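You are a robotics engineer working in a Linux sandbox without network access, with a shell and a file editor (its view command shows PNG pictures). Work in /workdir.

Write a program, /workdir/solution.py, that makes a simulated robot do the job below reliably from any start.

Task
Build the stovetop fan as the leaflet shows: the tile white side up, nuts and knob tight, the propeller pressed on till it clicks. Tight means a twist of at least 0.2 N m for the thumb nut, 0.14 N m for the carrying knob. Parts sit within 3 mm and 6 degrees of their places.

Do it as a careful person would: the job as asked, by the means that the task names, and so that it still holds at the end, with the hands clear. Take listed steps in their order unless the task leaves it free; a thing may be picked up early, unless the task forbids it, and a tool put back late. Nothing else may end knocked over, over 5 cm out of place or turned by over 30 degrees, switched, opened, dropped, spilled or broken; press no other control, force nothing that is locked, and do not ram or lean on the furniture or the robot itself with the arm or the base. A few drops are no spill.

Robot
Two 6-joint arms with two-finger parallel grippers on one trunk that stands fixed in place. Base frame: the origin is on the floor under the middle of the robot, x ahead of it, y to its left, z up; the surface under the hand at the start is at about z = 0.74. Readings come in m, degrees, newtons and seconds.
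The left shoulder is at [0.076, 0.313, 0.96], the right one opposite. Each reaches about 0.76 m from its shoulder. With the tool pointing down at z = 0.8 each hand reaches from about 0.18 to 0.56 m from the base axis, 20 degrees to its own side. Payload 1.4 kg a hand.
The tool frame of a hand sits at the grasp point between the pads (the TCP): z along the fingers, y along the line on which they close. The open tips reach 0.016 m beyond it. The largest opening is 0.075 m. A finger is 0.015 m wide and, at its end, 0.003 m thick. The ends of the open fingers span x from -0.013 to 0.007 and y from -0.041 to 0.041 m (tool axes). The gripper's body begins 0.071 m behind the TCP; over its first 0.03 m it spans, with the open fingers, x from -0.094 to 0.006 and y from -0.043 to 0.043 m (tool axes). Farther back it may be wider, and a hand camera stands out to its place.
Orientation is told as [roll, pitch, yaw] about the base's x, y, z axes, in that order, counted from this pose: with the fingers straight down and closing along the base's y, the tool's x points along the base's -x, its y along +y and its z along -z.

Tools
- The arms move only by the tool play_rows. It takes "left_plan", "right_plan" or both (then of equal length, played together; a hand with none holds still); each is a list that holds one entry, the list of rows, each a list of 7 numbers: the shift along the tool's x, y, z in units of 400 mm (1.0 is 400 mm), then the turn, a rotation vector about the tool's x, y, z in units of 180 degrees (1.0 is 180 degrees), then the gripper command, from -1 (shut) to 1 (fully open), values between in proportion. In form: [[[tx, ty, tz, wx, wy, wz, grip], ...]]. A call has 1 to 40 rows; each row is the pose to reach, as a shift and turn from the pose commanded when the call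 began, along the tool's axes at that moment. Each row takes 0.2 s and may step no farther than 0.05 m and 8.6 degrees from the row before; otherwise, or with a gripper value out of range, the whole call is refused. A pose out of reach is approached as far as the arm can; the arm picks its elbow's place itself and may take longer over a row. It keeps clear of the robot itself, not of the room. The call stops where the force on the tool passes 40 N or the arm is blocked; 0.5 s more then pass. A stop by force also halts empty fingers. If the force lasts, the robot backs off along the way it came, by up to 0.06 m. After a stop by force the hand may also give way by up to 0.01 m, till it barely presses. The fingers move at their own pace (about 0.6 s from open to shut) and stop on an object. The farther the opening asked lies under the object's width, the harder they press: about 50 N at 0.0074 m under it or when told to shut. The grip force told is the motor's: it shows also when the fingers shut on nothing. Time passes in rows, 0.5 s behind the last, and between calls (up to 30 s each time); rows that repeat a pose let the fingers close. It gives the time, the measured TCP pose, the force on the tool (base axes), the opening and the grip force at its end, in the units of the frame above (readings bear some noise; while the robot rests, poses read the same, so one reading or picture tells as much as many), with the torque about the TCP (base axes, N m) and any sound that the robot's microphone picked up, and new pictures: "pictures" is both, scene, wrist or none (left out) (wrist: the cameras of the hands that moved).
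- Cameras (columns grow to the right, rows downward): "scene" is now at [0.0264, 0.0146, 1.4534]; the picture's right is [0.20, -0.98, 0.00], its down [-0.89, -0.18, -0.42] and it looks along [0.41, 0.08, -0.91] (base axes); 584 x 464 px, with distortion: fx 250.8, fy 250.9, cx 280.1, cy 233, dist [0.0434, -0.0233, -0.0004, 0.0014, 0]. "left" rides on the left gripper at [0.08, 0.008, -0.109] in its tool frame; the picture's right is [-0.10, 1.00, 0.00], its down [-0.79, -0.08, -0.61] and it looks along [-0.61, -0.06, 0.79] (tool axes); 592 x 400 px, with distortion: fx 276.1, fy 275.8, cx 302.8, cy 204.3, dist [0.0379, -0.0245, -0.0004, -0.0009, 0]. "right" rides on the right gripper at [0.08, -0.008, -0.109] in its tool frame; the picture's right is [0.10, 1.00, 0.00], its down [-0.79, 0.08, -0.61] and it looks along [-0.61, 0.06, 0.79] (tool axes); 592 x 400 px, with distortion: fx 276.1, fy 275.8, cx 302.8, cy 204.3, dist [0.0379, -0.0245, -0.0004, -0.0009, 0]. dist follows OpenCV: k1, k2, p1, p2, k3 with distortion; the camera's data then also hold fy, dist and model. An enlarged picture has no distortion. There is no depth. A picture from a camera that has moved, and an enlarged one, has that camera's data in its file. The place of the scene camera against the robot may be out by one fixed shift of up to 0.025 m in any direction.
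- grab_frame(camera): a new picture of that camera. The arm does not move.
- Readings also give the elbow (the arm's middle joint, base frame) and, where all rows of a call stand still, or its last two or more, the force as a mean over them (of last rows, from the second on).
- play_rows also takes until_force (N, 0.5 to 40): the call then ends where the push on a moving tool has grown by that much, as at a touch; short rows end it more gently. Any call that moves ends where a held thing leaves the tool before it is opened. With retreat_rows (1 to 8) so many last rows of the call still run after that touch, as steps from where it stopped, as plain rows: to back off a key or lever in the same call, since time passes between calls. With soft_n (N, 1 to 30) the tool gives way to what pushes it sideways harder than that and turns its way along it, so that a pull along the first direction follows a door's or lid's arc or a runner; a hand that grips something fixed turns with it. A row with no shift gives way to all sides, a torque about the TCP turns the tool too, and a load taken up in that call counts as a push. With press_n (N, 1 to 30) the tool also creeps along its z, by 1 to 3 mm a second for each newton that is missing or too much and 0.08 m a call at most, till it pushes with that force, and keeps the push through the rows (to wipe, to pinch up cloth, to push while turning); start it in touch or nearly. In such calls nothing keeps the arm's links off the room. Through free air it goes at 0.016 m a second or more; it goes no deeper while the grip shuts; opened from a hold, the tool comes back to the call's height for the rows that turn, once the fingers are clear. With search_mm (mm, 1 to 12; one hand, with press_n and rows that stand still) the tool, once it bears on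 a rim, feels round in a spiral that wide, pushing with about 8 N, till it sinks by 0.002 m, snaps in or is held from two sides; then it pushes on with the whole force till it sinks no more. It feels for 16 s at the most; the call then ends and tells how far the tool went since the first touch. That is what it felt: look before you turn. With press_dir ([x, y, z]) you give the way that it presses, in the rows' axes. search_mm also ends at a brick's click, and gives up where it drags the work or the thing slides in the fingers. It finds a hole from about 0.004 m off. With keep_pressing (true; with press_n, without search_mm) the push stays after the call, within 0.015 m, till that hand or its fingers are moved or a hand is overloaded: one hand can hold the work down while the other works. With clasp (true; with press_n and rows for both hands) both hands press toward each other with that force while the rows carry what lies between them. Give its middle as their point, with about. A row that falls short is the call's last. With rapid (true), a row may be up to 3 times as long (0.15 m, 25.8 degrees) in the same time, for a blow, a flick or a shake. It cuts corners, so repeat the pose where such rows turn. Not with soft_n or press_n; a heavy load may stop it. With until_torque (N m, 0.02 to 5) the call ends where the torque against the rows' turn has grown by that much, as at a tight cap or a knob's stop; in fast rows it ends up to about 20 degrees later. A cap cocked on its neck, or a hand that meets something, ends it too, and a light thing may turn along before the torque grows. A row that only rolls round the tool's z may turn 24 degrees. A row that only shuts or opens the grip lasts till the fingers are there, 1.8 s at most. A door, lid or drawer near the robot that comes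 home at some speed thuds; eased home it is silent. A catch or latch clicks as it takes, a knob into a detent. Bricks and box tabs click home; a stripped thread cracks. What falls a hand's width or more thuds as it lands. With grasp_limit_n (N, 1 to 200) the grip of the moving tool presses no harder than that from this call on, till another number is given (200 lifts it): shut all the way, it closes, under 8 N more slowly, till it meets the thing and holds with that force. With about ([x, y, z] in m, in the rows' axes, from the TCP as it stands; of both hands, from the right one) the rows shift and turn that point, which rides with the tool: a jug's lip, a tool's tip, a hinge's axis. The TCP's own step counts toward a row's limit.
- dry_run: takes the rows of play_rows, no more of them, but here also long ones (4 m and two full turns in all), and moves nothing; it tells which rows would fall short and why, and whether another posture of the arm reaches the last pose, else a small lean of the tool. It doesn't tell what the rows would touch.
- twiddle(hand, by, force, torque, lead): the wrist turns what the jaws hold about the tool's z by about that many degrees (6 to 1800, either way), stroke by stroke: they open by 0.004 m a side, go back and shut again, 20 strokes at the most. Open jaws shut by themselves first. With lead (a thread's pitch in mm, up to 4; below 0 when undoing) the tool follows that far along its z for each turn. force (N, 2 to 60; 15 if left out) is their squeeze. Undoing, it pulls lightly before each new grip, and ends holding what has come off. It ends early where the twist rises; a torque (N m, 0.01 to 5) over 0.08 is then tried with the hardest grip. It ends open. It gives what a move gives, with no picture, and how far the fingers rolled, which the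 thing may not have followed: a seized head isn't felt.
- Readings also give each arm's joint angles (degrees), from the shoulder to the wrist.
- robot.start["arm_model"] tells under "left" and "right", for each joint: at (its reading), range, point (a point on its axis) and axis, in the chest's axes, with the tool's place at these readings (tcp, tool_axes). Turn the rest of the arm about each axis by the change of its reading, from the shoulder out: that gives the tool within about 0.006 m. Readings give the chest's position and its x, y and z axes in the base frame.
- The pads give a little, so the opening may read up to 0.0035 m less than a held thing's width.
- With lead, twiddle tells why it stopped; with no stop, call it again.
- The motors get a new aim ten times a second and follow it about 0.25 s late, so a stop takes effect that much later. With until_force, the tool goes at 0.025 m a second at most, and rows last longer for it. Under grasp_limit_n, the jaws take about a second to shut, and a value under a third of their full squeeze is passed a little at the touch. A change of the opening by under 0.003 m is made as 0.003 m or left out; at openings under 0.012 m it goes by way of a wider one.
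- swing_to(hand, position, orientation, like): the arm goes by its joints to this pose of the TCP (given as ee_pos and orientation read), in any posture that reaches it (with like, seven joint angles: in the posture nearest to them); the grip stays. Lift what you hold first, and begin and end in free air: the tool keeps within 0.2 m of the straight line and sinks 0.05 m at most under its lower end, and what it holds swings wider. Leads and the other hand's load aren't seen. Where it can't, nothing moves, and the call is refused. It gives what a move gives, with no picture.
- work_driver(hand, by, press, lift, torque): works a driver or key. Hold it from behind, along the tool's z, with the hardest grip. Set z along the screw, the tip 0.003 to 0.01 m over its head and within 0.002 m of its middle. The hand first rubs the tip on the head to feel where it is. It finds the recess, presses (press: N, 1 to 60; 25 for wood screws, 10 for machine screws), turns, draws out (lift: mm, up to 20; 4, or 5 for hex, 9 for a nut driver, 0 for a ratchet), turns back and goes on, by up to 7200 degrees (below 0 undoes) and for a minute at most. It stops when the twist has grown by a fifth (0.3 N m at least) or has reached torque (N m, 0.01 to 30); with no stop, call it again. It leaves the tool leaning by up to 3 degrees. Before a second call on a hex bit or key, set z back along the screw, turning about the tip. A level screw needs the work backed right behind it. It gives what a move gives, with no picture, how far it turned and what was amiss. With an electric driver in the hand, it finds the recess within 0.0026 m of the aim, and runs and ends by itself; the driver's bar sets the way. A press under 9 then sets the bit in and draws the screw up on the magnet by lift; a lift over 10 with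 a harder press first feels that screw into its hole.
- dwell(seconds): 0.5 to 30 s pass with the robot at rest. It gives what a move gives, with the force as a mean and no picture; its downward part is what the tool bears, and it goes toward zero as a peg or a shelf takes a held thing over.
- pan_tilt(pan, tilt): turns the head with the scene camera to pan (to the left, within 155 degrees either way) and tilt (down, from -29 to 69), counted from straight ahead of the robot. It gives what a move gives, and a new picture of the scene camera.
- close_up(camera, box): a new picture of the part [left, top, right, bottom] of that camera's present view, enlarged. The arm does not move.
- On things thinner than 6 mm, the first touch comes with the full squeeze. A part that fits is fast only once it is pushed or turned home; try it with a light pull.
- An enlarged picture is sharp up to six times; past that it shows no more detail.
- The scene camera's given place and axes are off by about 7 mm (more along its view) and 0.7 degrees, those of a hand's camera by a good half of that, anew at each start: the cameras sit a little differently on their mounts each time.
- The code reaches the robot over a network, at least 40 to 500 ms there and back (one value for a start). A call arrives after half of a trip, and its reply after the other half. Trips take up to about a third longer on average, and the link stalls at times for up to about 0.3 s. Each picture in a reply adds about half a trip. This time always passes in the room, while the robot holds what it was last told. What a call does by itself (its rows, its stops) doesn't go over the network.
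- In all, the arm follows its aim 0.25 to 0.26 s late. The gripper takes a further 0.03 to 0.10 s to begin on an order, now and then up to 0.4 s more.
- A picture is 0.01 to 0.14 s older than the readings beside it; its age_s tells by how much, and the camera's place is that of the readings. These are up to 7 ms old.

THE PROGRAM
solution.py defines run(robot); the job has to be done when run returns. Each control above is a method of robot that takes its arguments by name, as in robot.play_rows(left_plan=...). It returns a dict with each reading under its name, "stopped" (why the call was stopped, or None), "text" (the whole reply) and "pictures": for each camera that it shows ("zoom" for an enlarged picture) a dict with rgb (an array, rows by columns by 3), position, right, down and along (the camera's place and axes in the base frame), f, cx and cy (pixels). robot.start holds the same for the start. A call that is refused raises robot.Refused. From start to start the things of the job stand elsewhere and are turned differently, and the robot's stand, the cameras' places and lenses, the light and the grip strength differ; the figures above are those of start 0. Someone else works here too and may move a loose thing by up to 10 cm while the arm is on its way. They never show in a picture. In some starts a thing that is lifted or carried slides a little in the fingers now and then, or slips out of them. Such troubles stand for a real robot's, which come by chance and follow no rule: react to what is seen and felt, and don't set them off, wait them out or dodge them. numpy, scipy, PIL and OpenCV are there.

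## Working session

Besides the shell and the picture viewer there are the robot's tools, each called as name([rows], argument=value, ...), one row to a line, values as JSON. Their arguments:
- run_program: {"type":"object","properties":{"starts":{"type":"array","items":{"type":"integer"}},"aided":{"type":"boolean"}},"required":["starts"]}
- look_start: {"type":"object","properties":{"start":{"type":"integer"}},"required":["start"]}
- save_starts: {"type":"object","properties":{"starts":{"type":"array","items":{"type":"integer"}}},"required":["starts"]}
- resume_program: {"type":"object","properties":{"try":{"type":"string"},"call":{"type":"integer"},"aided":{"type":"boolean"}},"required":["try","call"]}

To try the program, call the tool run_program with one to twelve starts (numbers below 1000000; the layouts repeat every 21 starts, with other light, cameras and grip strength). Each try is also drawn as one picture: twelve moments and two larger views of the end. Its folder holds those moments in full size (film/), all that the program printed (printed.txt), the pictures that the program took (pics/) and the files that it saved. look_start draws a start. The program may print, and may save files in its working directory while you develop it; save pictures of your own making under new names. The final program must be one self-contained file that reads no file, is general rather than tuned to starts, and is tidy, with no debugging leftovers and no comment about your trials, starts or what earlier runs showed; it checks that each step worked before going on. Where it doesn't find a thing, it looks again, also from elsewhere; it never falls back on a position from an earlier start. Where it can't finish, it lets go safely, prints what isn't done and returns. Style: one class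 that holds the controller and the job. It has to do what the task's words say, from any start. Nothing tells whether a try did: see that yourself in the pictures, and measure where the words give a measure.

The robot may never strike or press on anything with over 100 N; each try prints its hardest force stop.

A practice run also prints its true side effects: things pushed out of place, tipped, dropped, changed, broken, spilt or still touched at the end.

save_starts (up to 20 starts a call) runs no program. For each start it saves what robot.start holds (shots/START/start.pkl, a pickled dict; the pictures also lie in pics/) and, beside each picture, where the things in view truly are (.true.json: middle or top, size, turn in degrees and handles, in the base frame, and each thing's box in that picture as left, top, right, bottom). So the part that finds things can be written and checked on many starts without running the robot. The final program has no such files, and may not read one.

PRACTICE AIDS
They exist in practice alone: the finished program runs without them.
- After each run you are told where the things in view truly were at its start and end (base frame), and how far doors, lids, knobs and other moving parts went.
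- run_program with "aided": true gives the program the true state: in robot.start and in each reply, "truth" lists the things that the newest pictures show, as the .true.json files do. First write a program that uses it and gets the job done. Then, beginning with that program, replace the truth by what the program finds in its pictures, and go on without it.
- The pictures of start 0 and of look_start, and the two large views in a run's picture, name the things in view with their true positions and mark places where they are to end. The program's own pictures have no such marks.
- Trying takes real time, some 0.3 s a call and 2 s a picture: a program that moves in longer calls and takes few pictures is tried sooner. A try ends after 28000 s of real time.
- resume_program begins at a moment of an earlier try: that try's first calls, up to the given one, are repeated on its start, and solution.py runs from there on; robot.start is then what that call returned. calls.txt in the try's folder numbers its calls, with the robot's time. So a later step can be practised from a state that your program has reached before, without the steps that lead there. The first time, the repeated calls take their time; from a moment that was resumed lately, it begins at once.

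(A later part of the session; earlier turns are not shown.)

```bash
cd /workdir; cat src/a_geometry.py src/b_shapes.py src/c_parts.py
```

```text
"""Builds the stovetop fan. Lengths are in mm, angles in degrees, poses are 4 x 4 matrices."""
import itertools
from collections import namedtuple
from types import SimpleNamespace

import cv2
import numpy as np
from scipy.optimize import least_squares
from scipy.spatial import ConvexHull
from scipy.spatial.distance import cdist
from scipy.spatial.transform import Rotation

TABLE = 740.0
X, Y, Z = np.eye(3)


# ---------------------------------------------------------------- poses

def shift(x=0.0, y=0.0, z=0.0):
    pose = np.eye(4)
    pose[:3, 3] = x, y, z
    return pose


def turn(axis, degrees):
    return from_twist(np.r_[0, 0, 0, np.asarray(axis, float) * degrees])


def from_twist(twist):
    """The pose that a shift and a rotation vector stand for."""
    pose = shift(*twist[:3])
    pose[:3, :3] = cv2.Rodrigues(np.radians(twist[3:]))[0]
    return pose


def to_twist(pose):
    return np.r_[pose[:3, 3], Rotation.from_matrix(pose[:3, :3]).as_rotvec(degrees=True)]


def inv(pose):
    return np.linalg.inv(pose)


def apply(pose, points):
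    return np.asarray(points, float) @ pose[:3, :3].T + pose[:3, 3]


def unit(vectors):
    vectors = np.asarray(vectors, float)
    return vectors / (np.linalg.norm(vectors, axis=-1, keepdims=True) + 1e-12)


def wrap(degrees, period=360.0):
    return (degrees + period / 2) % period - period / 2


def heading(vector):
    return float(np.degrees(np.arctan2(vector[1], vector[0])))


def angle_between(a, b):
    return float(np.degrees(np.arccos(np.clip(unit(a) @ unit(b), -1, 1))))


def align(a, b):
    """The smallest rotation that takes direction a to direction b."""
    return turn(unit(np.cross(a, b)), angle_between(a, b))


def standing(x, y, yaw, z=TABLE):
    return shift(x, y, z) @ turn(Z, yaw)


def upright(pose, z=None):
    """The pose without its tilt."""
    return standing(*pose[:2, 3], heading(pose[:3, 0]), pose[2, 3] if z is None else z)


def resting(pose):
    """The pose of a part that stands on the table, if it is about that low, or else level."""
    return upright(pose, TABLE if pose[2, 3] < TABLE + 12 else None)


def blend(a, b, share):
    """The pose that lies the given share of the way from a to b."""
    return a @ from_twist(to_twist(inv(a) @ b) * share)
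# ---------------------------------------------------------------- shapes
# A shape holds convex solids (as planes, for what hides what) and points on its edges. Each edge
# point has a tangent, the normals of its two faces, a weight, the share of that weight which is
# left when both faces show, and a colour cue: the weights on log R, G and B whose sum is greater
# inside the outline than outside.

ANY, DARK, LIGHT, WARM = (0, 0, 0), (-.3, -.4, -.3), (1, -.3, -.3), (1, -.5, -.5)
EDGE_FIELDS = ("point", "tangent", "face1", "face2", "crease", "weight", "cue")


def circle(radius, x=0.0, y=0.0):
    angles = np.radians(np.arange(0, 360, 4))
    return np.c_[x + radius * np.cos(angles), y + radius * np.sin(angles)]


def rectangle(x0, x1, y0, y1):
    return np.array([[x0, y0], [x1, y0], [x1, y1], [x0, y1]], float)


def rounded(corners, radius):
    """A convex counter-clockwise outline with its corners rounded off."""
    corners, points = np.asarray(corners, float), []
    for before, corner, after in zip(np.roll(corners, 1, 0), corners, np.roll(corners, -1, 0)):
        a, b = unit(corner - before), unit(after - corner)
        bend = np.radians(wrap(heading(b) - heading(a)))
        centre = corner - a * radius * np.tan(bend / 2) + radius * np.array([-a[1], a[0]])
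        angles = np.radians(heading(a) - 90) + np.linspace(0, bend, 7)
        points += list(centre + radius * np.c_[np.cos(angles), np.sin(angles)])
    return np.array(points)


def edge_points(point, tangent, face1, face2, weight, cue, crease=.4):
    count = len(point)
    values = (point, tangent, face1, face2, crease, weight, cue)
    widths = (3, 3, 3, 3, 0, 0, 3)
    shape = {name: np.broadcast_to(np.asarray(value, float), (count, 3) if width else (count,))
             for name, value, width in zip(EDGE_FIELDS, values, widths)}
    return dict(shape, solids=[])


NOTHING = edge_points(np.zeros((0, 3)), X, X, X, 0, ANY)


def outline_sides(outline):
    sides = np.roll(outline, -1, 0) - outline
    along = np.c_[unit(sides), np.zeros(len(sides))]
    return np.linalg.norm(sides, axis=1), along, np.cross(along, Z)


def rim(outline, z, step, weight=1.0, cue=ANY, up=1, hole=False, crease=.4):
    """The edge where an outline's wall meets a flat face that looks up or down."""
    lengths, along, outward = outline_sides(outline)
    ends = np.cumsum(lengths)
    count = max(6, int(ends[-1] / step + .37))
    way = (np.arange(count) + .5) * ends[-1] / count
    k = np.searchsorted(ends, way)
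    point = np.c_[outline[k], np.full(count, z)] + along[k] * (way - ends[k] + lengths[k])[:, None]
    return edge_points(point, along[k], up * Z, outward[k] * (-1 if hole else 1), weight, cue, crease)


def solid(outline, z0, z1):
    """A convex prism that hides things but has no edges to look for."""
    coarse = outline[::max(1, len(outline) // 14)]
    outward = outline_sides(coarse)[2]
    planes = np.c_[outward, -np.sum(outward[:, :2] * coarse, 1)]
    return dict(NOTHING, solids=[np.r_[planes, [[0, 0, 1, -z1], [0, 0, -1, z0]]]])


def prism(outline, z0, z1, step, top=1.0, bottom=1.0, sides=1.0, cue=ANY):
    """A convex prism; top, bottom and sides tell how much these edges count."""
    parts = [solid(outline, z0, z1)]
    if top:
        parts.append(rim(outline, z1, step, top, cue))
    if bottom:
        parts.append(rim(outline, z0, step, bottom, cue, up=-1))
    if sides:
        outward = outline_sides(outline)[2]
        count = max(1, int((z1 - z0) / step + .37))
        heights = z0 + (np.arange(count) + .5) * (z1 - z0) / count
        k = np.repeat(np.arange(len(outline)), count)
        face1, face2 = outward[k - 1], outward[k]
        parts.append(edge_points(np.c_[outline[k], np.tile(heights, len(outline))], Z, face1, face2,
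                                 sides, cue, crease=.4 * (np.sum(face1 * face2, 1) < .85)))
    return union(*parts)


def lathe(profile, step, cue):
    """A turned shape from its profile: radius, height, and how much that edge counts as an outline and
    as a crease. The profile runs from the underside outward and up."""
    profile, ring = np.array(profile, float), circle(1)
    out = np.c_[ring, np.zeros(len(ring))]
    slopes = unit(np.diff(np.r_[[[0, profile[0, 1]]], profile[:, :2], [[0, profile[-1, 1]]]], axis=0))
    faces = [out * up - Z * outward for outward, up in slopes]
    parts = []
    for (radius, z, weight, crease), below, above in zip(profile, faces, faces[1:]):
        k = np.linspace(0, len(ring), min(len(ring), int(6.3 * radius / step)), endpoint=False).astype(int)
        if weight:
            parts.append(edge_points(out[k] * radius + Z * z, np.cross(Z, out[k]), below[k], above[k], weight, cue, crease))
    for a, b in zip(profile, profile[1:]):
        if abs(a[0] - b[0]) < .01:
            parts.append(prism(circle(a[0]), a[1], b[1], step, 0, 0, min(a[2], b[2]), cue))
        elif b[1] - a[1] > .3:
            parts.append(hull(np.r_[out[::6] * a[0] + Z * a[1], out[::6] * b[0] + Z * b[1]]))
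    return union(*parts)


def hull(corners):
    """The convex solid round some corners."""
    return dict(NOTHING, solids=[np.unique(ConvexHull(corners).equations.round(6), axis=0)])


def rounded_box(halves, radius, step, cue):
    parts = []
    for k in range(3):
        a, b, c = np.roll(halves, -k)
        edges = prism(rounded(rectangle(-a, a, -b, b), radius), radius - c, c - radius, step, 0, 0, cue=cue)
        parts.append(moved(edges, turn(unit([1, 1, 1]), 120 * k)))
    return union(*parts)


def union(*shapes):
    merged = {name: np.concatenate([shape[name] for shape in shapes]) for name in EDGE_FIELDS}
    return dict(merged, solids=[planes for shape in shapes for planes in shape["solids"]])


def moved(shape, pose):
    turned = {name: shape[name] @ pose[:3, :3].T for name in ("tangent", "face1", "face2")}
    return dict(shape, **turned, point=apply(pose, shape["point"]),
                solids=[planes @ inv(pose) for planes in shape["solids"]])


def hidden(points, eye, solids, margin):
    """Which points lie behind one of the solids, each grown by the margin."""
    result = np.zeros(len(points), bool)
    for planes in solids:
        start = points @ planes[:, :3].T + planes[:, 3] - margin
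        rate = (eye - points) @ planes[:, :3].T
        crossing = -start / np.where(np.abs(rate) < 1e-9, 1e-9, rate)
        enter = np.where(rate < 0, crossing, 0).max(1)
        leave = np.where(rate >= 0, crossing, 1).min(1)
        result |= np.maximum(enter, 0) < np.minimum(leave, 1)
    return result
# ---------------------------------------------------------------- the parts
# Each part's origin is on its underside; the front of the fan is -y.

def square(half):
    return rectangle(-half, half, -half, half)


def foot_shape():
    base = rounded([(64.9, 49.8), (-64.9, 49.8), (-64.9, -30.2), (-40, -86.9), (40, -86.9), (64.9, -30.2)], 13.7)
    ring = union(rim(circle(23.1), 7.7, 2, .6, up=-1), rim(circle(23.1), 11.9, 2, .6, crease=1),
                 rim(circle(20.5), 12.6, 2, .6, hole=True, crease=1))
    return union(prism(base, 0, 7.3, 3, cue=DARK), solid(rectangle(-24, 24, -15, 15), 8, 66),
                 solid(rectangle(-38, 38, -15, 15), 8, 16), solid(rectangle(-36, 36, -15, 15), 56, 66),
                 prism(rectangle(-74.7, 74.7, -25.6, 25.6), 66.3, 73.4, 2.5, cue=DARK),
                 *[prism(circle(3, x), 73.4, 102, 1.5, top=0, bottom=0, cue=LIGHT) for x in (-60, 60)],
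                 rim(square(23.7), 76, 3, .3), rim(square(23.7), 73.4, 3, .3, up=-1), rim(square(20.7), 76, 3, .3, hole=True),
                 moved(ring, shift(y=-58)))


def block_shape():
    fins = [rim(rectangle(x - 1.2, x + 1.2, -25.9, 25.9), 87.7, 3, .5) for x in np.linspace(-22.7, 22.7, 7)]
    lips = [prism(rectangle(x - 3.8, x + 3.8, -32.7, -29.8), 39.5, 67.6, 2, bottom=0, cue=DARK) for x in (-19.4, 19.4)]
    walls = [solid(rectangle(x - 2, x + 2, -29.9, -25.9), 39.5, 65.6) for x in (-21.4, 21.4)]
    return union(prism(rectangle(-75, 75, -26, 26), 0, 6.4, 2.5, bottom=.3, sides=.3),
                 *[rim(circle(3.5, x), 6.4, 1.2, hole=True) for x in (-60, 60)],
                 prism(rectangle(-23.9, 23.9, -25.9, 25.9), 6.4, 87.4, 3, top=0, bottom=0, sides=.4), *fins,
                 prism(rectangle(-23.8, 23.8, -9, 9), 87.7, 91.4, 2, bottom=0, sides=0),
                 prism(circle(2.9), 91.4, 100, 1.5, top=0, bottom=0, sides=.4), *lips, *walls,
                 prism(rectangle(-23.4, 23.4, -32.6, -25.9), 36, 39.5, 2, cue=DARK))


def pocket_evidence(block, pose, picture, blockers):
    """Above zero if the picture shows the block's pocket where this pose has it, below zero if it does not."""
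    pose = fit_pose(block, pose, [picture], leeway([3, 3, 3, 1, 1, 2]), blockers, 1.5)[0]
    edges = visible_edges(block, pose, picture, blockers)
    edges["offset"], edges["merit"] = edge_candidates(picture, edges, 4)
    trust = match_edges(edges, edges["pixel"], np.hypot(.6, .15 * edges["scale"]))[1]
    telling = (edges["point"][:, 1] < -26.5) & (np.abs(block["tangent"][edges["index"], 2]) < .5)
    return (trust - .37) @ (edges["weight"] * telling)


def motor_shape():
    shaft = union(prism(circle(1.9), 29, 42.7, 1, top=.3, bottom=0, sides=.3), rim(circle(5), 29, 1, .5))
    return union(prism(rectangle(-18.9, 18.9, -3, 0), .5, 29.5, 1.2, top=.6, bottom=0, sides=.15),
                 moved(rounded_box([14.8, 12, 15], 2.5, 1.2, WARM), shift(0, -15, 15)),
                 moved(shaft, shift(z=15) @ turn(X, 90)))


def propeller_shape():
    side = np.c_[[10, 25, 40, 52, 64, 74, 78, 79.2], [5.5, 10.8, 16.5, 19.2, 17.9, 15.5, 10.1, 5]]
    blade = prism(np.r_[side * [1, -1], side[::-1]], -.5, .5, 3, sides=0, cue=WARM)
    blade = moved(dict(blade, crease=0 * blade["crease"]), shift(z=7.4) @ turn(X, 17.6))
    return union(*[moved(blade, turn(Z, angle)) for angle in (0, 90, 180, 270)],
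                 prism(circle(10.4), 0, 25.5, 1, top=0, bottom=.3, cue=DARK),
                 rim(circle(10.4), 25.5, 1, cue=DARK, crease=0), rim(circle(6.5), 29.3, 1, .5, cue=DARK, crease=0))


def kind(shape, colour, spread, size, middle, period, width, grip, floor, azimuths=range(0, 360, 15), pad=(0, 0, 11)):
    """A kind of part. It shows as a patch of that colour and size round its middle, and looks the
    same after a turn by its period (0: any turn). It is that wide where it is gripped, with the
    tool's point pad at its point grip, the finger tips above its floor, from one of the azimuths."""
    return SimpleNamespace(shape=shape, colour=colour, spread=spread, size=size, middle=np.array(middle, float),
                           period=period, width=width, grip=grip, floor=floor, azimuths=azimuths, pad=np.array(pad),
                           opening=min(75, width + 30))


WHITE, BRASS = (.29, -.03, .5), (.52, .6, -.05)
KINDS = {
    "foot": kind(foot_shape(), (.33, -.04, -.85), (.15, .12, .3), 110, (0, -8, 40), 360,
                 51.4, (0, 0, 70), 50, (0, 180), (-4, 0, 3)),
    "propeller": kind(propeller_shape(), BRASS, (.15, .2, .45), 150, (0, 0, 8), 90, 20.8, (0, 0, 21), 13),
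    "block": kind(block_shape(), (.36, .07, .05), (.15, .15, .3), 100, (0, 0, 35), 360,
                  49.8, (0, 0, 79), 70, (0, 90, 180, 270), (-2, 0, 7)),
    "motor": kind(motor_shape(), (1.07, .08, -.5), (.25, .15, .4), 34, (0, -14, 20), 360,
                  30, (0, -18, 15), 4, (90,), (0, 0, 10)),
    "tile": kind(union(prism(square(20.1), 9.5, 10.2, 1.5, bottom=0, sides=0, cue=LIGHT),
                       prism(square(19.8), 0.3, 6.6, 1.5, top=0, cue=WARM), solid(square(19), 6, 9.5)),
                 WHITE, (.15, .12, .25), 40, (0, 0, 9), 90, 40, (0, 0, 7), 4.5, (0, 90, 180, 270)),
    "thermometer": kind(union(lathe([(18.5, 0, .7, 0), (19, 1, 1, .5), (19, 12.7, 1, .7), (17.6, 14.25, 1, .7)], 1.5, WARM),
                              rim(circle(16.3), 14.5, 1.2, 1.5, cue=LIGHT, crease=.7)),
                        WHITE, (.18, .18, .25), 34, (0, 0, 14), 0, 38, (0, 0, 9), 3.7),
    "knob": kind(union(prism(circle(9), 0, 13.5, 1, top=0, cue=WARM), prism(circle(14.9), 13.5, 25.1, 1, cue=WARM)),
                 (.5, .25, .15), (.13, .13, .3), 32, (0, 0, 21), 0, 30, (0, 0, 18), 12),
    "spacer": kind(union(prism(circle(10.95), .3, 9.5, .9, cue=WARM), rim(circle(3.45), 9.5, .9, hole=True)),
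                   (.78, .43, -.2), (.13, .15, .3), 22, (0, 0, 7), 0, 22, (0, 0, 7), 2),
    "nut": kind(union(prism(circle(13.35), 4, 12.9, 1, cue=WARM), rim(circle(3.1), 14, .7, hole=True)),
                BRASS, (.2, .27, .45), 27, (0, 0, 11), 0, 26.7, (0, 0, 8), 3, range(0, 360, 10)),
}


Way = namedtuple("Way", "side azimuth tilt")    # a way to grip a part


def grasp(kind, way):
    """The tool's pose in a part's frame when it grips the part."""
    pose = shift(*kind.grip) @ pointing(way.azimuth, way.tilt) @ shift(*-kind.pad)
    return shift(z=max(0, kind.floor - apply(pose, [7, 0, 16])[2])) @ pose


def centred(in_hand, hold):
    """A part's pose in the hand once the pads have drawn it to their middle and square to them."""
    return from_twist(to_twist(in_hand @ hold) * [1, 0, 1, 0, 1, 0]) @ inv(hold)


def backed(tool):
    """The pose from which the tool comes to a grip."""
    return shift(z=20) @ tool @ shift(z=-20)
```

```bash
cd /workdir; cat src/d_vision.py src/e_arms.py src/f_gripper.py
```

```text
# ---------------------------------------------------------------- seeing

def camera_pose(raw):
    pose = shift(*np.asarray(raw["position"]) * 1000)
    pose[:3, :3] = Rotation.from_matrix(np.array([raw["right"], raw["down"], raw["along"]], float).T).as_matrix()
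    return pose


def make_picture(raw):
    """A picture without distortion, with its camera's pose."""
    rgb, f = np.ascontiguousarray(raw["rgb"]), raw["f"]
    if "dist" in raw:
        lens = np.array([[f, 0, raw["cx"]], [0, raw["fy"], raw["cy"]], [0, 0, 1]])
        ideal = np.array([[f, 0, raw["cx"]], [0, f, raw["cy"]], [0, 0, 1]])
        maps = cv2.initUndistortRectifyMap(lens, np.asarray(raw["dist"], float), None, ideal,
                                           rgb.shape[1::-1], cv2.CV_32FC1)
        rgb = cv2.remap(rgb, *maps, cv2.INTER_CUBIC, borderMode=cv2.BORDER_REPLICATE)
    return {"image": cv2.GaussianBlur(rgb.astype(np.float32), (0, 0), .8), "pose": camera_pose(raw), "f": f,
            "centre": np.array([raw["cx"], raw["cy"]]), "size": np.array(rgb.shape[1::-1])}


def project(picture, points):
    local = apply(inv(picture["pose"]), points)
    depth = np.maximum(local[..., 2], 1.0)
    return picture["centre"] + picture["f"] * local[..., :2] / depth[..., None], depth


def sight_line(picture, pixel):
    local = np.r_[(np.asarray(pixel) - picture["centre"]) / picture["f"], 1]
    return unit(picture["pose"][:3, :3] @ local)


def visible_edges(shape, pose, picture, blockers=()):
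    """The shape's edge points that the picture should show, with their outward image normals."""
    eye = apply(inv(pose), picture["pose"][:3, 3])
    view = unit(eye - shape["point"])
    facing1, facing2 = np.sum(view * shape["face1"], 1), np.sum(view * shape["face2"], 1)
    outline = (facing1 > 0) != (facing2 > 0)
    k = np.flatnonzero(outline | ((facing1 > 0) & (shape["crease"] > 0)))
    world = apply(pose, shape["point"][k])
    pixel, depth = project(picture, world)
    keep = (depth > 20) & np.all((pixel > 3) & (pixel < picture["size"] - 4), 1)
    keep[keep] = ~hidden(shape["point"][k[keep]], eye, shape["solids"], -.2)
    keep[keep] = ~hidden(world[keep], picture["pose"][:3, 3], blockers, 1.0)
    k, world, pixel, depth = k[keep], world[keep], pixel[keep], depth[keep]
    along = project(picture, world + .1 * shape["tangent"][k] @ pose[:3, :3].T)[0] - pixel
    normal = unit(along[:, ::-1] * [1, -1])
    out = np.where(outline[k, None], shape["face1"][k] + shape["face2"][k], shape["face2"][k])
    outward = project(picture, world + .1 * out @ pose[:3, :3].T)[0] - pixel
    normal *= np.where(np.sum(normal * outward, 1) < 0, -1, 1)[:, None]
    foreshortening = np.minimum(1, np.linalg.norm(along, axis=1) * depth / (.1 * picture["f"]))
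    weight = shape["weight"][k] * foreshortening * np.where(outline[k], 1, shape["crease"][k])
    return {"index": k, "point": shape["point"][k], "pixel": pixel, "normal": normal,
            "scale": picture["f"] / depth, "weight": weight, "outline": outline[k],
            "cue": shape["cue"][k] * outline[k, None]}


def edge_candidates(picture, edges, reach):
    """The strongest colour steps within reach (pixels) across each edge point: offsets and merits."""
    offsets = np.arange(-int(reach) - 2, int(reach) + 3, dtype=float)
    normal, profile = edges["normal"], 0
    for aside in (-3, -1.5, 0, 1.5, 3):
        spots = (edges["pixel"] + aside * normal[:, ::-1] * [1, -1])[:, None] + offsets[:, None] * normal[:, None]
        profile = profile + cv2.remap(picture["image"], spots.astype(np.float32), None, cv2.INTER_LINEAR,
                                      borderMode=cv2.BORDER_REPLICATE) / 5
    step = np.linalg.norm(profile[:, 2:] - profile[:, :-2], axis=2)
    logs = np.log(profile + 12)
    against = np.einsum("nkc,nc->nk", logs[:, 2:] - logs[:, :-2], edges["cue"])[:, 1:-1] > .004
    left, middle, right = step[:, :-2], step[:, 1:-1], step[:, 2:]
    contrast = middle / (profile[:, 2:-2].mean(2) + 40)
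    merit = contrast ** 2 / (contrast ** 2 + .07 ** 2) * (1 + np.minimum(contrast, 1)) / 2
    merit *= (middle >= left) & (middle > right) & ~against
    where = offsets[2:-2] + np.clip(.5 * (right - left) / np.maximum(2 * middle - left - right, 1e-6), -.5, .5)
    best = np.argsort(-merit, 1)[:, :4]
    return np.take_along_axis(where, best, 1), np.take_along_axis(merit, best, 1)


def match_edges(edges, pixel, spread):
    """How far across each edge its likely candidate lies, and how sure that is."""
    gaps = edges["offset"] - np.sum((pixel - edges["pixel"]) * edges["normal"], 1)[:, None]
    odds = edges["merit"] ** 1.5 * np.exp(-.5 * (gaps / spread[:, None]) ** 2)
    total = odds.sum(1)
    return np.sum(odds * gaps, 1) / (total + 1e-12), total / (total + .06)


def edge_jacobian(picture, pose, edges):
    """How the edge points move across their edges (pixels) with a twist of the pose."""
    to_camera = inv(picture["pose"]) @ pose
    local = apply(to_camera, edges["point"])
    normal = edges["normal"]
    pull = np.c_[normal, -np.sum(normal * local[:, :2], 1) / local[:, 2]] * (picture["f"] / local[:, 2:])
    pull = pull @ to_camera[:3, :3]
    return np.c_[pull, np.cross(edges["point"], pull) * np.pi / 180]


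def leeway(spreads, frame=np.eye(4)):
    """The stiffness that holds a fit at its expected pose: the spreads tell how far a frame that
    rides on the shape may shift and turn along its own axes."""
    axes = frame[:3, :3].T
    lever = axes @ np.cross(np.eye(3), frame[:3, 3]).T * np.pi / 180
    scaled = np.block([[axes, lever], [np.zeros((3, 3)), axes]]) / np.asarray(spreads, float)[:, None]
    return scaled.T @ scaled


def fit_pose(shape, pose, pictures, stiffness, blockers=(), reach=3.0, expected=None):
    """Draws the shape's edges onto those in the pictures. Gives the pose and the share of edges found."""
    expected = pose if expected is None else expected
    quality = 0.0
    for spread in (reach / 2, reach / 4, reach / 8, 0, 0):
        seen = []
        for picture in pictures:
            edges = visible_edges(shape, pose, picture, blockers)
            if len(edges["index"]) >= 6:
                edges["spread"] = np.hypot(.6, max(spread, .15) * edges["scale"])
                edges["offset"], edges["merit"] = edge_candidates(picture, edges, 2 + 2.2 * edges["spread"].max())
                seen.append((picture, edges))
        if not seen:
            return pose, 0.0
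        for _ in range(4):
            matrix, vector = stiffness.copy(), stiffness @ to_twist(inv(pose) @ expected)
            found = total = 0.0
            for picture, edges in seen:
                gap, trust = match_edges(edges, project(picture, apply(pose, edges["point"]))[0], edges["spread"])
                jacobian = edge_jacobian(picture, pose, edges)
                weight = .4 * trust * edges["weight"] / edges["spread"] ** 2
                matrix += jacobian.T @ (jacobian * weight[:, None])
                vector += jacobian.T @ (gap * weight)
                found += trust @ edges["weight"]
                total += edges["weight"].sum()
            pose = pose @ from_twist(np.linalg.solve(matrix, vector))
            quality = found / (total + 3)
    return pose, quality


def slide_scores(shape, pose, picture, blockers, reach):
    """How well the shape's edges meet the picture's for shifts across the view of up to reach."""
    edges = visible_edges(shape, pose, picture, blockers)
    if len(edges["index"]) < 6:
        return []
    keep = np.unique(np.linspace(0, len(edges["index"]) - 1, 160).astype(int))
    edges = {name: value[keep] for name, value in edges.items()}
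    scale = np.median(edges["scale"])
    stride = int(np.clip(round(reach * scale / 14), 2, 6))
    if ("slopes", stride) not in picture:
        logs = np.log(cv2.GaussianBlur(picture["image"], (0, 0), .55 * stride) + 25) * stride ** .7
        picture["slopes", stride] = np.stack([np.gradient(logs, axis=1), np.gradient(logs, axis=0)], 2)
    count = int(reach * scale / stride) + 1
    line = np.arange(-count, count + 1) * stride
    spots = np.rint(edges["pixel"]).astype(int)
    columns = np.clip(spots[:, 0, None, None] + line[None, None, :], 0, picture["size"][0] - 1)
    rows = np.clip(spots[:, 1, None, None] + line[None, :, None], 0, picture["size"][1] - 1)
    slopes = picture["slopes", stride][rows, columns]
    normal = edges["normal"].astype(np.float32)[:, None, None, :, None]
    across = (slopes * normal).sum(3)
    along = (slopes * normal[:, :, :, ::-1] * np.float32([[1], [-1]])).sum(3)
    strength = np.maximum(0, np.linalg.norm(across, axis=3) - 1.5 * np.linalg.norm(along, axis=3))
    strength *= np.einsum("nrcj,nj->nrc", across, edges["cue"]) < .003
    scores = np.tensordot(edges["weight"], strength / (strength + .05), 1) / (edges["weight"].sum() + 3)
    peaks = np.argwhere(scores >= cv2.dilate(scores, np.ones((3, 3))))
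    peaks = sorted(peaks, key=lambda peak: -scores[tuple(peak)])[:3]
    axes = picture["pose"][:3, :2]
    return [(scores[r, c], shift(*axes @ line[[c, r]] / scale) @ pose) for r, c in peaks]


def search_pose(shape, guesses, pictures, stiffness, blockers=(), reach=10.0, tries=4, level=None):
    """Finds the shape near one of the guessed poses: gives its pose and the share of edges found.
    With a level, the shape is expected at that height."""
    starts = [start for guess in guesses for start in slide_scores(shape, guess, pictures[0], blockers, reach)]
    starts.sort(key=lambda start: -start[0])
    fits = []
    for _, pose in starts[:tries]:
        if level is not None:
            ray = pose[:3, 3] - pictures[0]["pose"][:3, 3]
            pose = shift(*ray * (level - pose[2, 3]) / min(ray[2], -1)) @ pose
        fits.append(fit_pose(shape, pose, pictures, stiffness, blockers))
    return max(fits, key=lambda fit: fit[1], default=(guesses[0], 0.0))


# ---------------------------------------------------------------- the table seen from above

MAP_CORNER = np.array([880, 640])
MAP_POINTS = np.dstack([*(MAP_CORNER[:, None, None] - np.mgrid[:680, :1280]), np.full((680, 1280), TABLE + 10)])


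def table_map(pictures):
    """The pictures as one map, a pixel a millimetre, of red over green, green over blue and
    brightness, each counted from the table's colour."""
    colours = np.zeros(MAP_POINTS.shape, np.float32)
    for picture in pictures:
        pixels = project(picture, MAP_POINTS)[0].astype(np.float32)
        inside = np.all((pixels > 1) & (pixels < picture["size"] - 2), 2)
        colours[inside] = cv2.remap(picture["image"], pixels, None, cv2.INTER_LINEAR)[inside]
    logs = np.log(colours + 10)
    logs -= np.median(logs[200:, 200:-200], (0, 1))
    return np.dstack([logs[..., 0] - logs[..., 1], logs[..., 1] - logs[..., 2], logs[..., 1]])


def largest_patch(mask):
    """The convex outline, in pixels, of a mask's largest patch."""
    outlines = cv2.findContours(mask.astype(np.uint8), cv2.RETR_EXTERNAL, cv2.CHAIN_APPROX_SIMPLE)[0]
    return cv2.convexHull(max(outlines, key=cv2.contourArea))[:, 0] if outlines else np.zeros((1, 2), np.int32)


def colour_spots(chart, allowed, colour, spread, size, count):
    """The points of the map round which a patch of that size best shows the colour."""
    likeness = np.exp(-.5 * np.sum(((chart - colour) / spread) ** 2, 2)) * allowed * (chart[..., 0] > .12)
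    score = cv2.GaussianBlur(likeness.astype(np.float32), (0, 0), size / 3)
    spots = []
    for _ in range(count):
        row, column = np.unravel_index(np.argmax(score), score.shape)
        if score[row, column] > .04:
            spots.append((MAP_POINTS[row, column], score[row, column]))
        cv2.circle(score, (int(column), int(row)), int(size), 0, -1)
    return spots


def map_pixels(points, eye):
    """Where points show on the map that is made from pictures taken at the eye."""
    rays = points - eye
    flat = eye[:2] + rays[:, :2] * ((TABLE + 10 - eye[2]) / rays[:, 2:])
    return np.rint(MAP_CORNER - flat)[:, ::-1].astype(np.int32)
# ---------------------------------------------------------------- the arms

SIDES = {"left": 1, "right": -1}
LOWEST = np.array([-145, -85, 5, -84, 6, -112])
HIGHEST = np.array([170, 115, 170, 84, 174, 112])
SCATTER = np.array([.09, .3, .13, .13, .09, .1])    # how far from the intended angle each joint stops
STIFFNESS = np.radians([80, 80, 80, 10, 10, 10])    # N m for each degree that a joint is short of its command
DOWN = turn(Y, 180)
OPEN = 75.0


def shoulder(side):
    return np.array([60, 300 * SIDES[side], 960.0])


def links(side, q):
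    """The poses of upper arm, forearm, wrist, hand and tool at these joint angles."""
    sign = SIDES[side]
    upper = shift(*shoulder(side)) @ turn(Z, -sign * q[0]) @ shift(20) @ turn(Y, q[1])
    fore = upper @ shift(z=264) @ turn(Y, q[2] - 90)
    wrist = fore @ shift(245, 0, 60) @ turn(Y, q[3])
    hand = wrist @ shift(74) @ turn(Z, sign * (q[4] - 90))
    return upper, fore, wrist, hand, hand @ turn(X, -sign * q[5]) @ turn(Y, 90) @ shift(44, 0, 166.3)


def forward(side, q):
    return links(side, q)[-1]


def inverse(side, tool):
    """The joint angles for a pose of the tool; a pose too far away gives a straight elbow."""
    sign = SIDES[side]
    hand = apply(tool, [-44, 0, -166.3]) - shoulder(side)
    axes = turn(Z, -heading(hand)) @ tool
    pitch = heading([axes[0, 2], -axes[2, 2]])
    swing = np.degrees(np.arcsin(np.clip(axes[1, 2], -1, 1)))
    roll = heading((turn(Z, -swing) @ turn(Y, -pitch) @ axes)[1:3, 1])
    out = np.hypot(*hand[:2]) - 20 - 74 * np.cos(np.radians(pitch))
    up = hand[2] + 74 * np.sin(np.radians(pitch))
    upper, fore = 264, np.hypot(245, 60)
    bend = np.arccos(np.clip((out ** 2 + up ** 2 - upper ** 2 - fore ** 2) / (2 * upper * fore), -1, 1))
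    lean = heading([up, out]) - heading([upper + fore * np.cos(bend), fore * np.sin(bend)])
    elbow = np.degrees(bend) + heading([245, 60])
    return np.array([-sign * heading(hand), lean, elbow, pitch - lean - elbow + 90, 90 + sign * swing, -sign * roll])


def joint_margin(q):
    """How many degrees the joints are from their limits, a stretched elbow included."""
    return min(np.min(q - LOWEST), np.min(HIGHEST - q), q[2] - 24)


def play(q):
    """How far each joint trails its command, by friction; the wrist's grows with the weight on it."""
    return np.array([.43, 1.45, .9, .72 + .65 * abs(np.sin(np.radians(q[1:4].sum()))), .78, .82])


def within_limits(q):
    return np.clip(q, np.maximum(LOWEST, [-180, -180, 18, -180, 0, -180]), HIGHEST)


def pointing(azimuth, tilt, lean=0.0):
    """A tool that points down, tilted toward the azimuth, with its camera on the other side."""
    return turn(Z, azimuth) @ turn(Y, -tilt) @ turn(X, lean) @ DOWN


def read_pose(reply, side):
    pose = shift(*np.asarray(reply[side + "_ee_pos"]) * 1000)
    pose[:3, :3] = Rotation.from_euler("xyz", reply[side + "_orientation"], degrees=True).as_matrix()
    return pose @ DOWN


def jacobian(side, q, point):
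    """How a point of the tool shifts and turns along the tool's axes for a degree of each joint."""
    back = inv(forward(side, q) @ shift(*point))
    return np.array([to_twist(back @ forward(side, q + step / 10) @ shift(*point)) * 10 for step in np.eye(6)]).T
# ---------------------------------------------------------------- the gripper

FINGER = np.array([[16, -4.3, 2.8], [-11.2, -28.7, 7.6], [-30, -45.6, 15.4], [-40, -60, 19.7],
                   [-47, -90, 22.5], [-58, -90, 25]])    # along the tool's z: the far edge's x, the thickness
FLAT = 7.0    # the x of the fingers' flat side, which faces the camera
TIP = np.array([FLAT, 0, 16])
BODY = np.array([[-44, 0, -115, 54], [-44, 0, -160, 46], [30, 0, -125, 18], [55, 0, -122, 18], [85, 0, -115, 24],
                 *[[x, y, -80, 12] for x in (-88, -66, -44, -22, 0) for y in (-37, -12, 12, 37)]], float)


def both_fingers(shape, opening):
    one = moved(shape, shift(y=opening / 2))
    return union(one, moved(one, np.diag([1.0, -1, 1, 1])))


def finger_outline(opening):
    """The edges of the fingers that the hand's own camera sees."""
    def line(a, b, face1, face2, count, weight=1):
        return edge_points(np.linspace(a, b, count + 2)[1:-1], unit(np.subtract(b, a)), face1, face2, weight, DARK)

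    tip, heel = (FLAT, 0, 16), (-4.3, 0, 16)
    outer = [(FLAT, 2.8, 16), (FLAT, 7.6, -11.2), (FLAT, 21.7, -45)]
    inner = [heel, (-18.4, .1, 0), (-45.6, 2, -30)]
    return both_fingers(union(line(tip, outer[0], X, Z, 3, 4), line(tip, heel, -Y, Z, 5),
                              *[line(a, b, X, Y, 18) for a, b in zip(outer, outer[1:])],
                              *[line(a, b, -Y, -X, 16) for a, b in zip(inner, inner[1:])]), opening)


FINGER_SOLIDS = union(*[hull([(x, y, z) for z, far, thick in FINGER[k:k + 2] for x in (far, FLAT) for y in (0, thick)])
                        for k in range(len(FINGER) - 1)])


def gripper_shape(opening):
    return union(both_fingers(FINGER_SOLIDS, opening), solid(rectangle(-94, 6, -43, 43), -200, -71),
                 solid(rectangle(6, 100, -20, 20), -135, -112))


def finger_points():
    points = []
    for z in np.linspace(16, -58, 12):
        far, thick = (np.interp(-z, -FINGER[:, 0], FINGER[:, k]) for k in (1, 2))
        points += [(x, y, z, 0) for x in np.linspace(far, FLAT, int((FLAT - far) / 12) + 2) for y in (0, thick)]
    return np.array(points)


FINGER_POINTS = finger_points()


def gripper_balls(opening):
    """Balls (x, y, z, radius) that stand for the gripper where room is checked."""
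    finger = FINGER_POINTS + [0, opening / 2, 0, 0]
    return np.r_[finger, finger * [1, -1, 1, 1], BODY]


def part_balls(shape, pose):
    points = apply(pose, shape["point"][::max(1, len(shape["point"]) // 150)])
    return np.c_[points, np.zeros(len(points))]


def arm_balls(side, q, tool_balls):
    """The balls of the forearm, the wrist and the tool in the base frame."""
    _, fore, wrist, hand, tool = links(side, q)
    centres = [*apply(fore, [[x, 0, 60] for x in (90, 140, 190)]), wrist[:3, 3], hand[:3, 3]]
    return np.r_[np.c_[centres, np.full(5, 45)], np.c_[apply(tool, tool_balls[:, :3]), tool_balls[:, 3]]]


def pack(solids):
    """The solids' planes in one array, with the row at which each solid begins."""
    return np.concatenate(solids), np.cumsum([0] + [len(planes) for planes in solids[:-1]])


def clearance(balls, packed):
    planes, starts = packed
    distances = np.maximum.reduceat(planes[:, :3] @ balls[:, :3].T + planes[:, 3:], starts)
    return float(np.min(distances - balls[:, 3]))


def gap(balls, others):
    return float(np.min(cdist(balls[:, :3], others[:, :3]) - balls[:, 3:] - others[:, 3]))


TABLE_TOP = np.array([[0, 0, 1, -TABLE]])
TRUNK = union(solid(rectangle(-90, 176, -460, 460), TABLE, 864), solid(circle(25, -40), TABLE, 1600),
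              *[solid(circle(55, *shoulder(side)[:2]), TABLE, 990) for side in SIDES])


def leaflet_solids(outline):
    """The room that the leaflet takes, from its outline on the map: it leans back from its near edge."""
    corners = [(x + back, y, TABLE + up) for x, y in outline for back, up in ((0, 0), (50, 350))]
    return hull(np.array(corners))["solids"]
```

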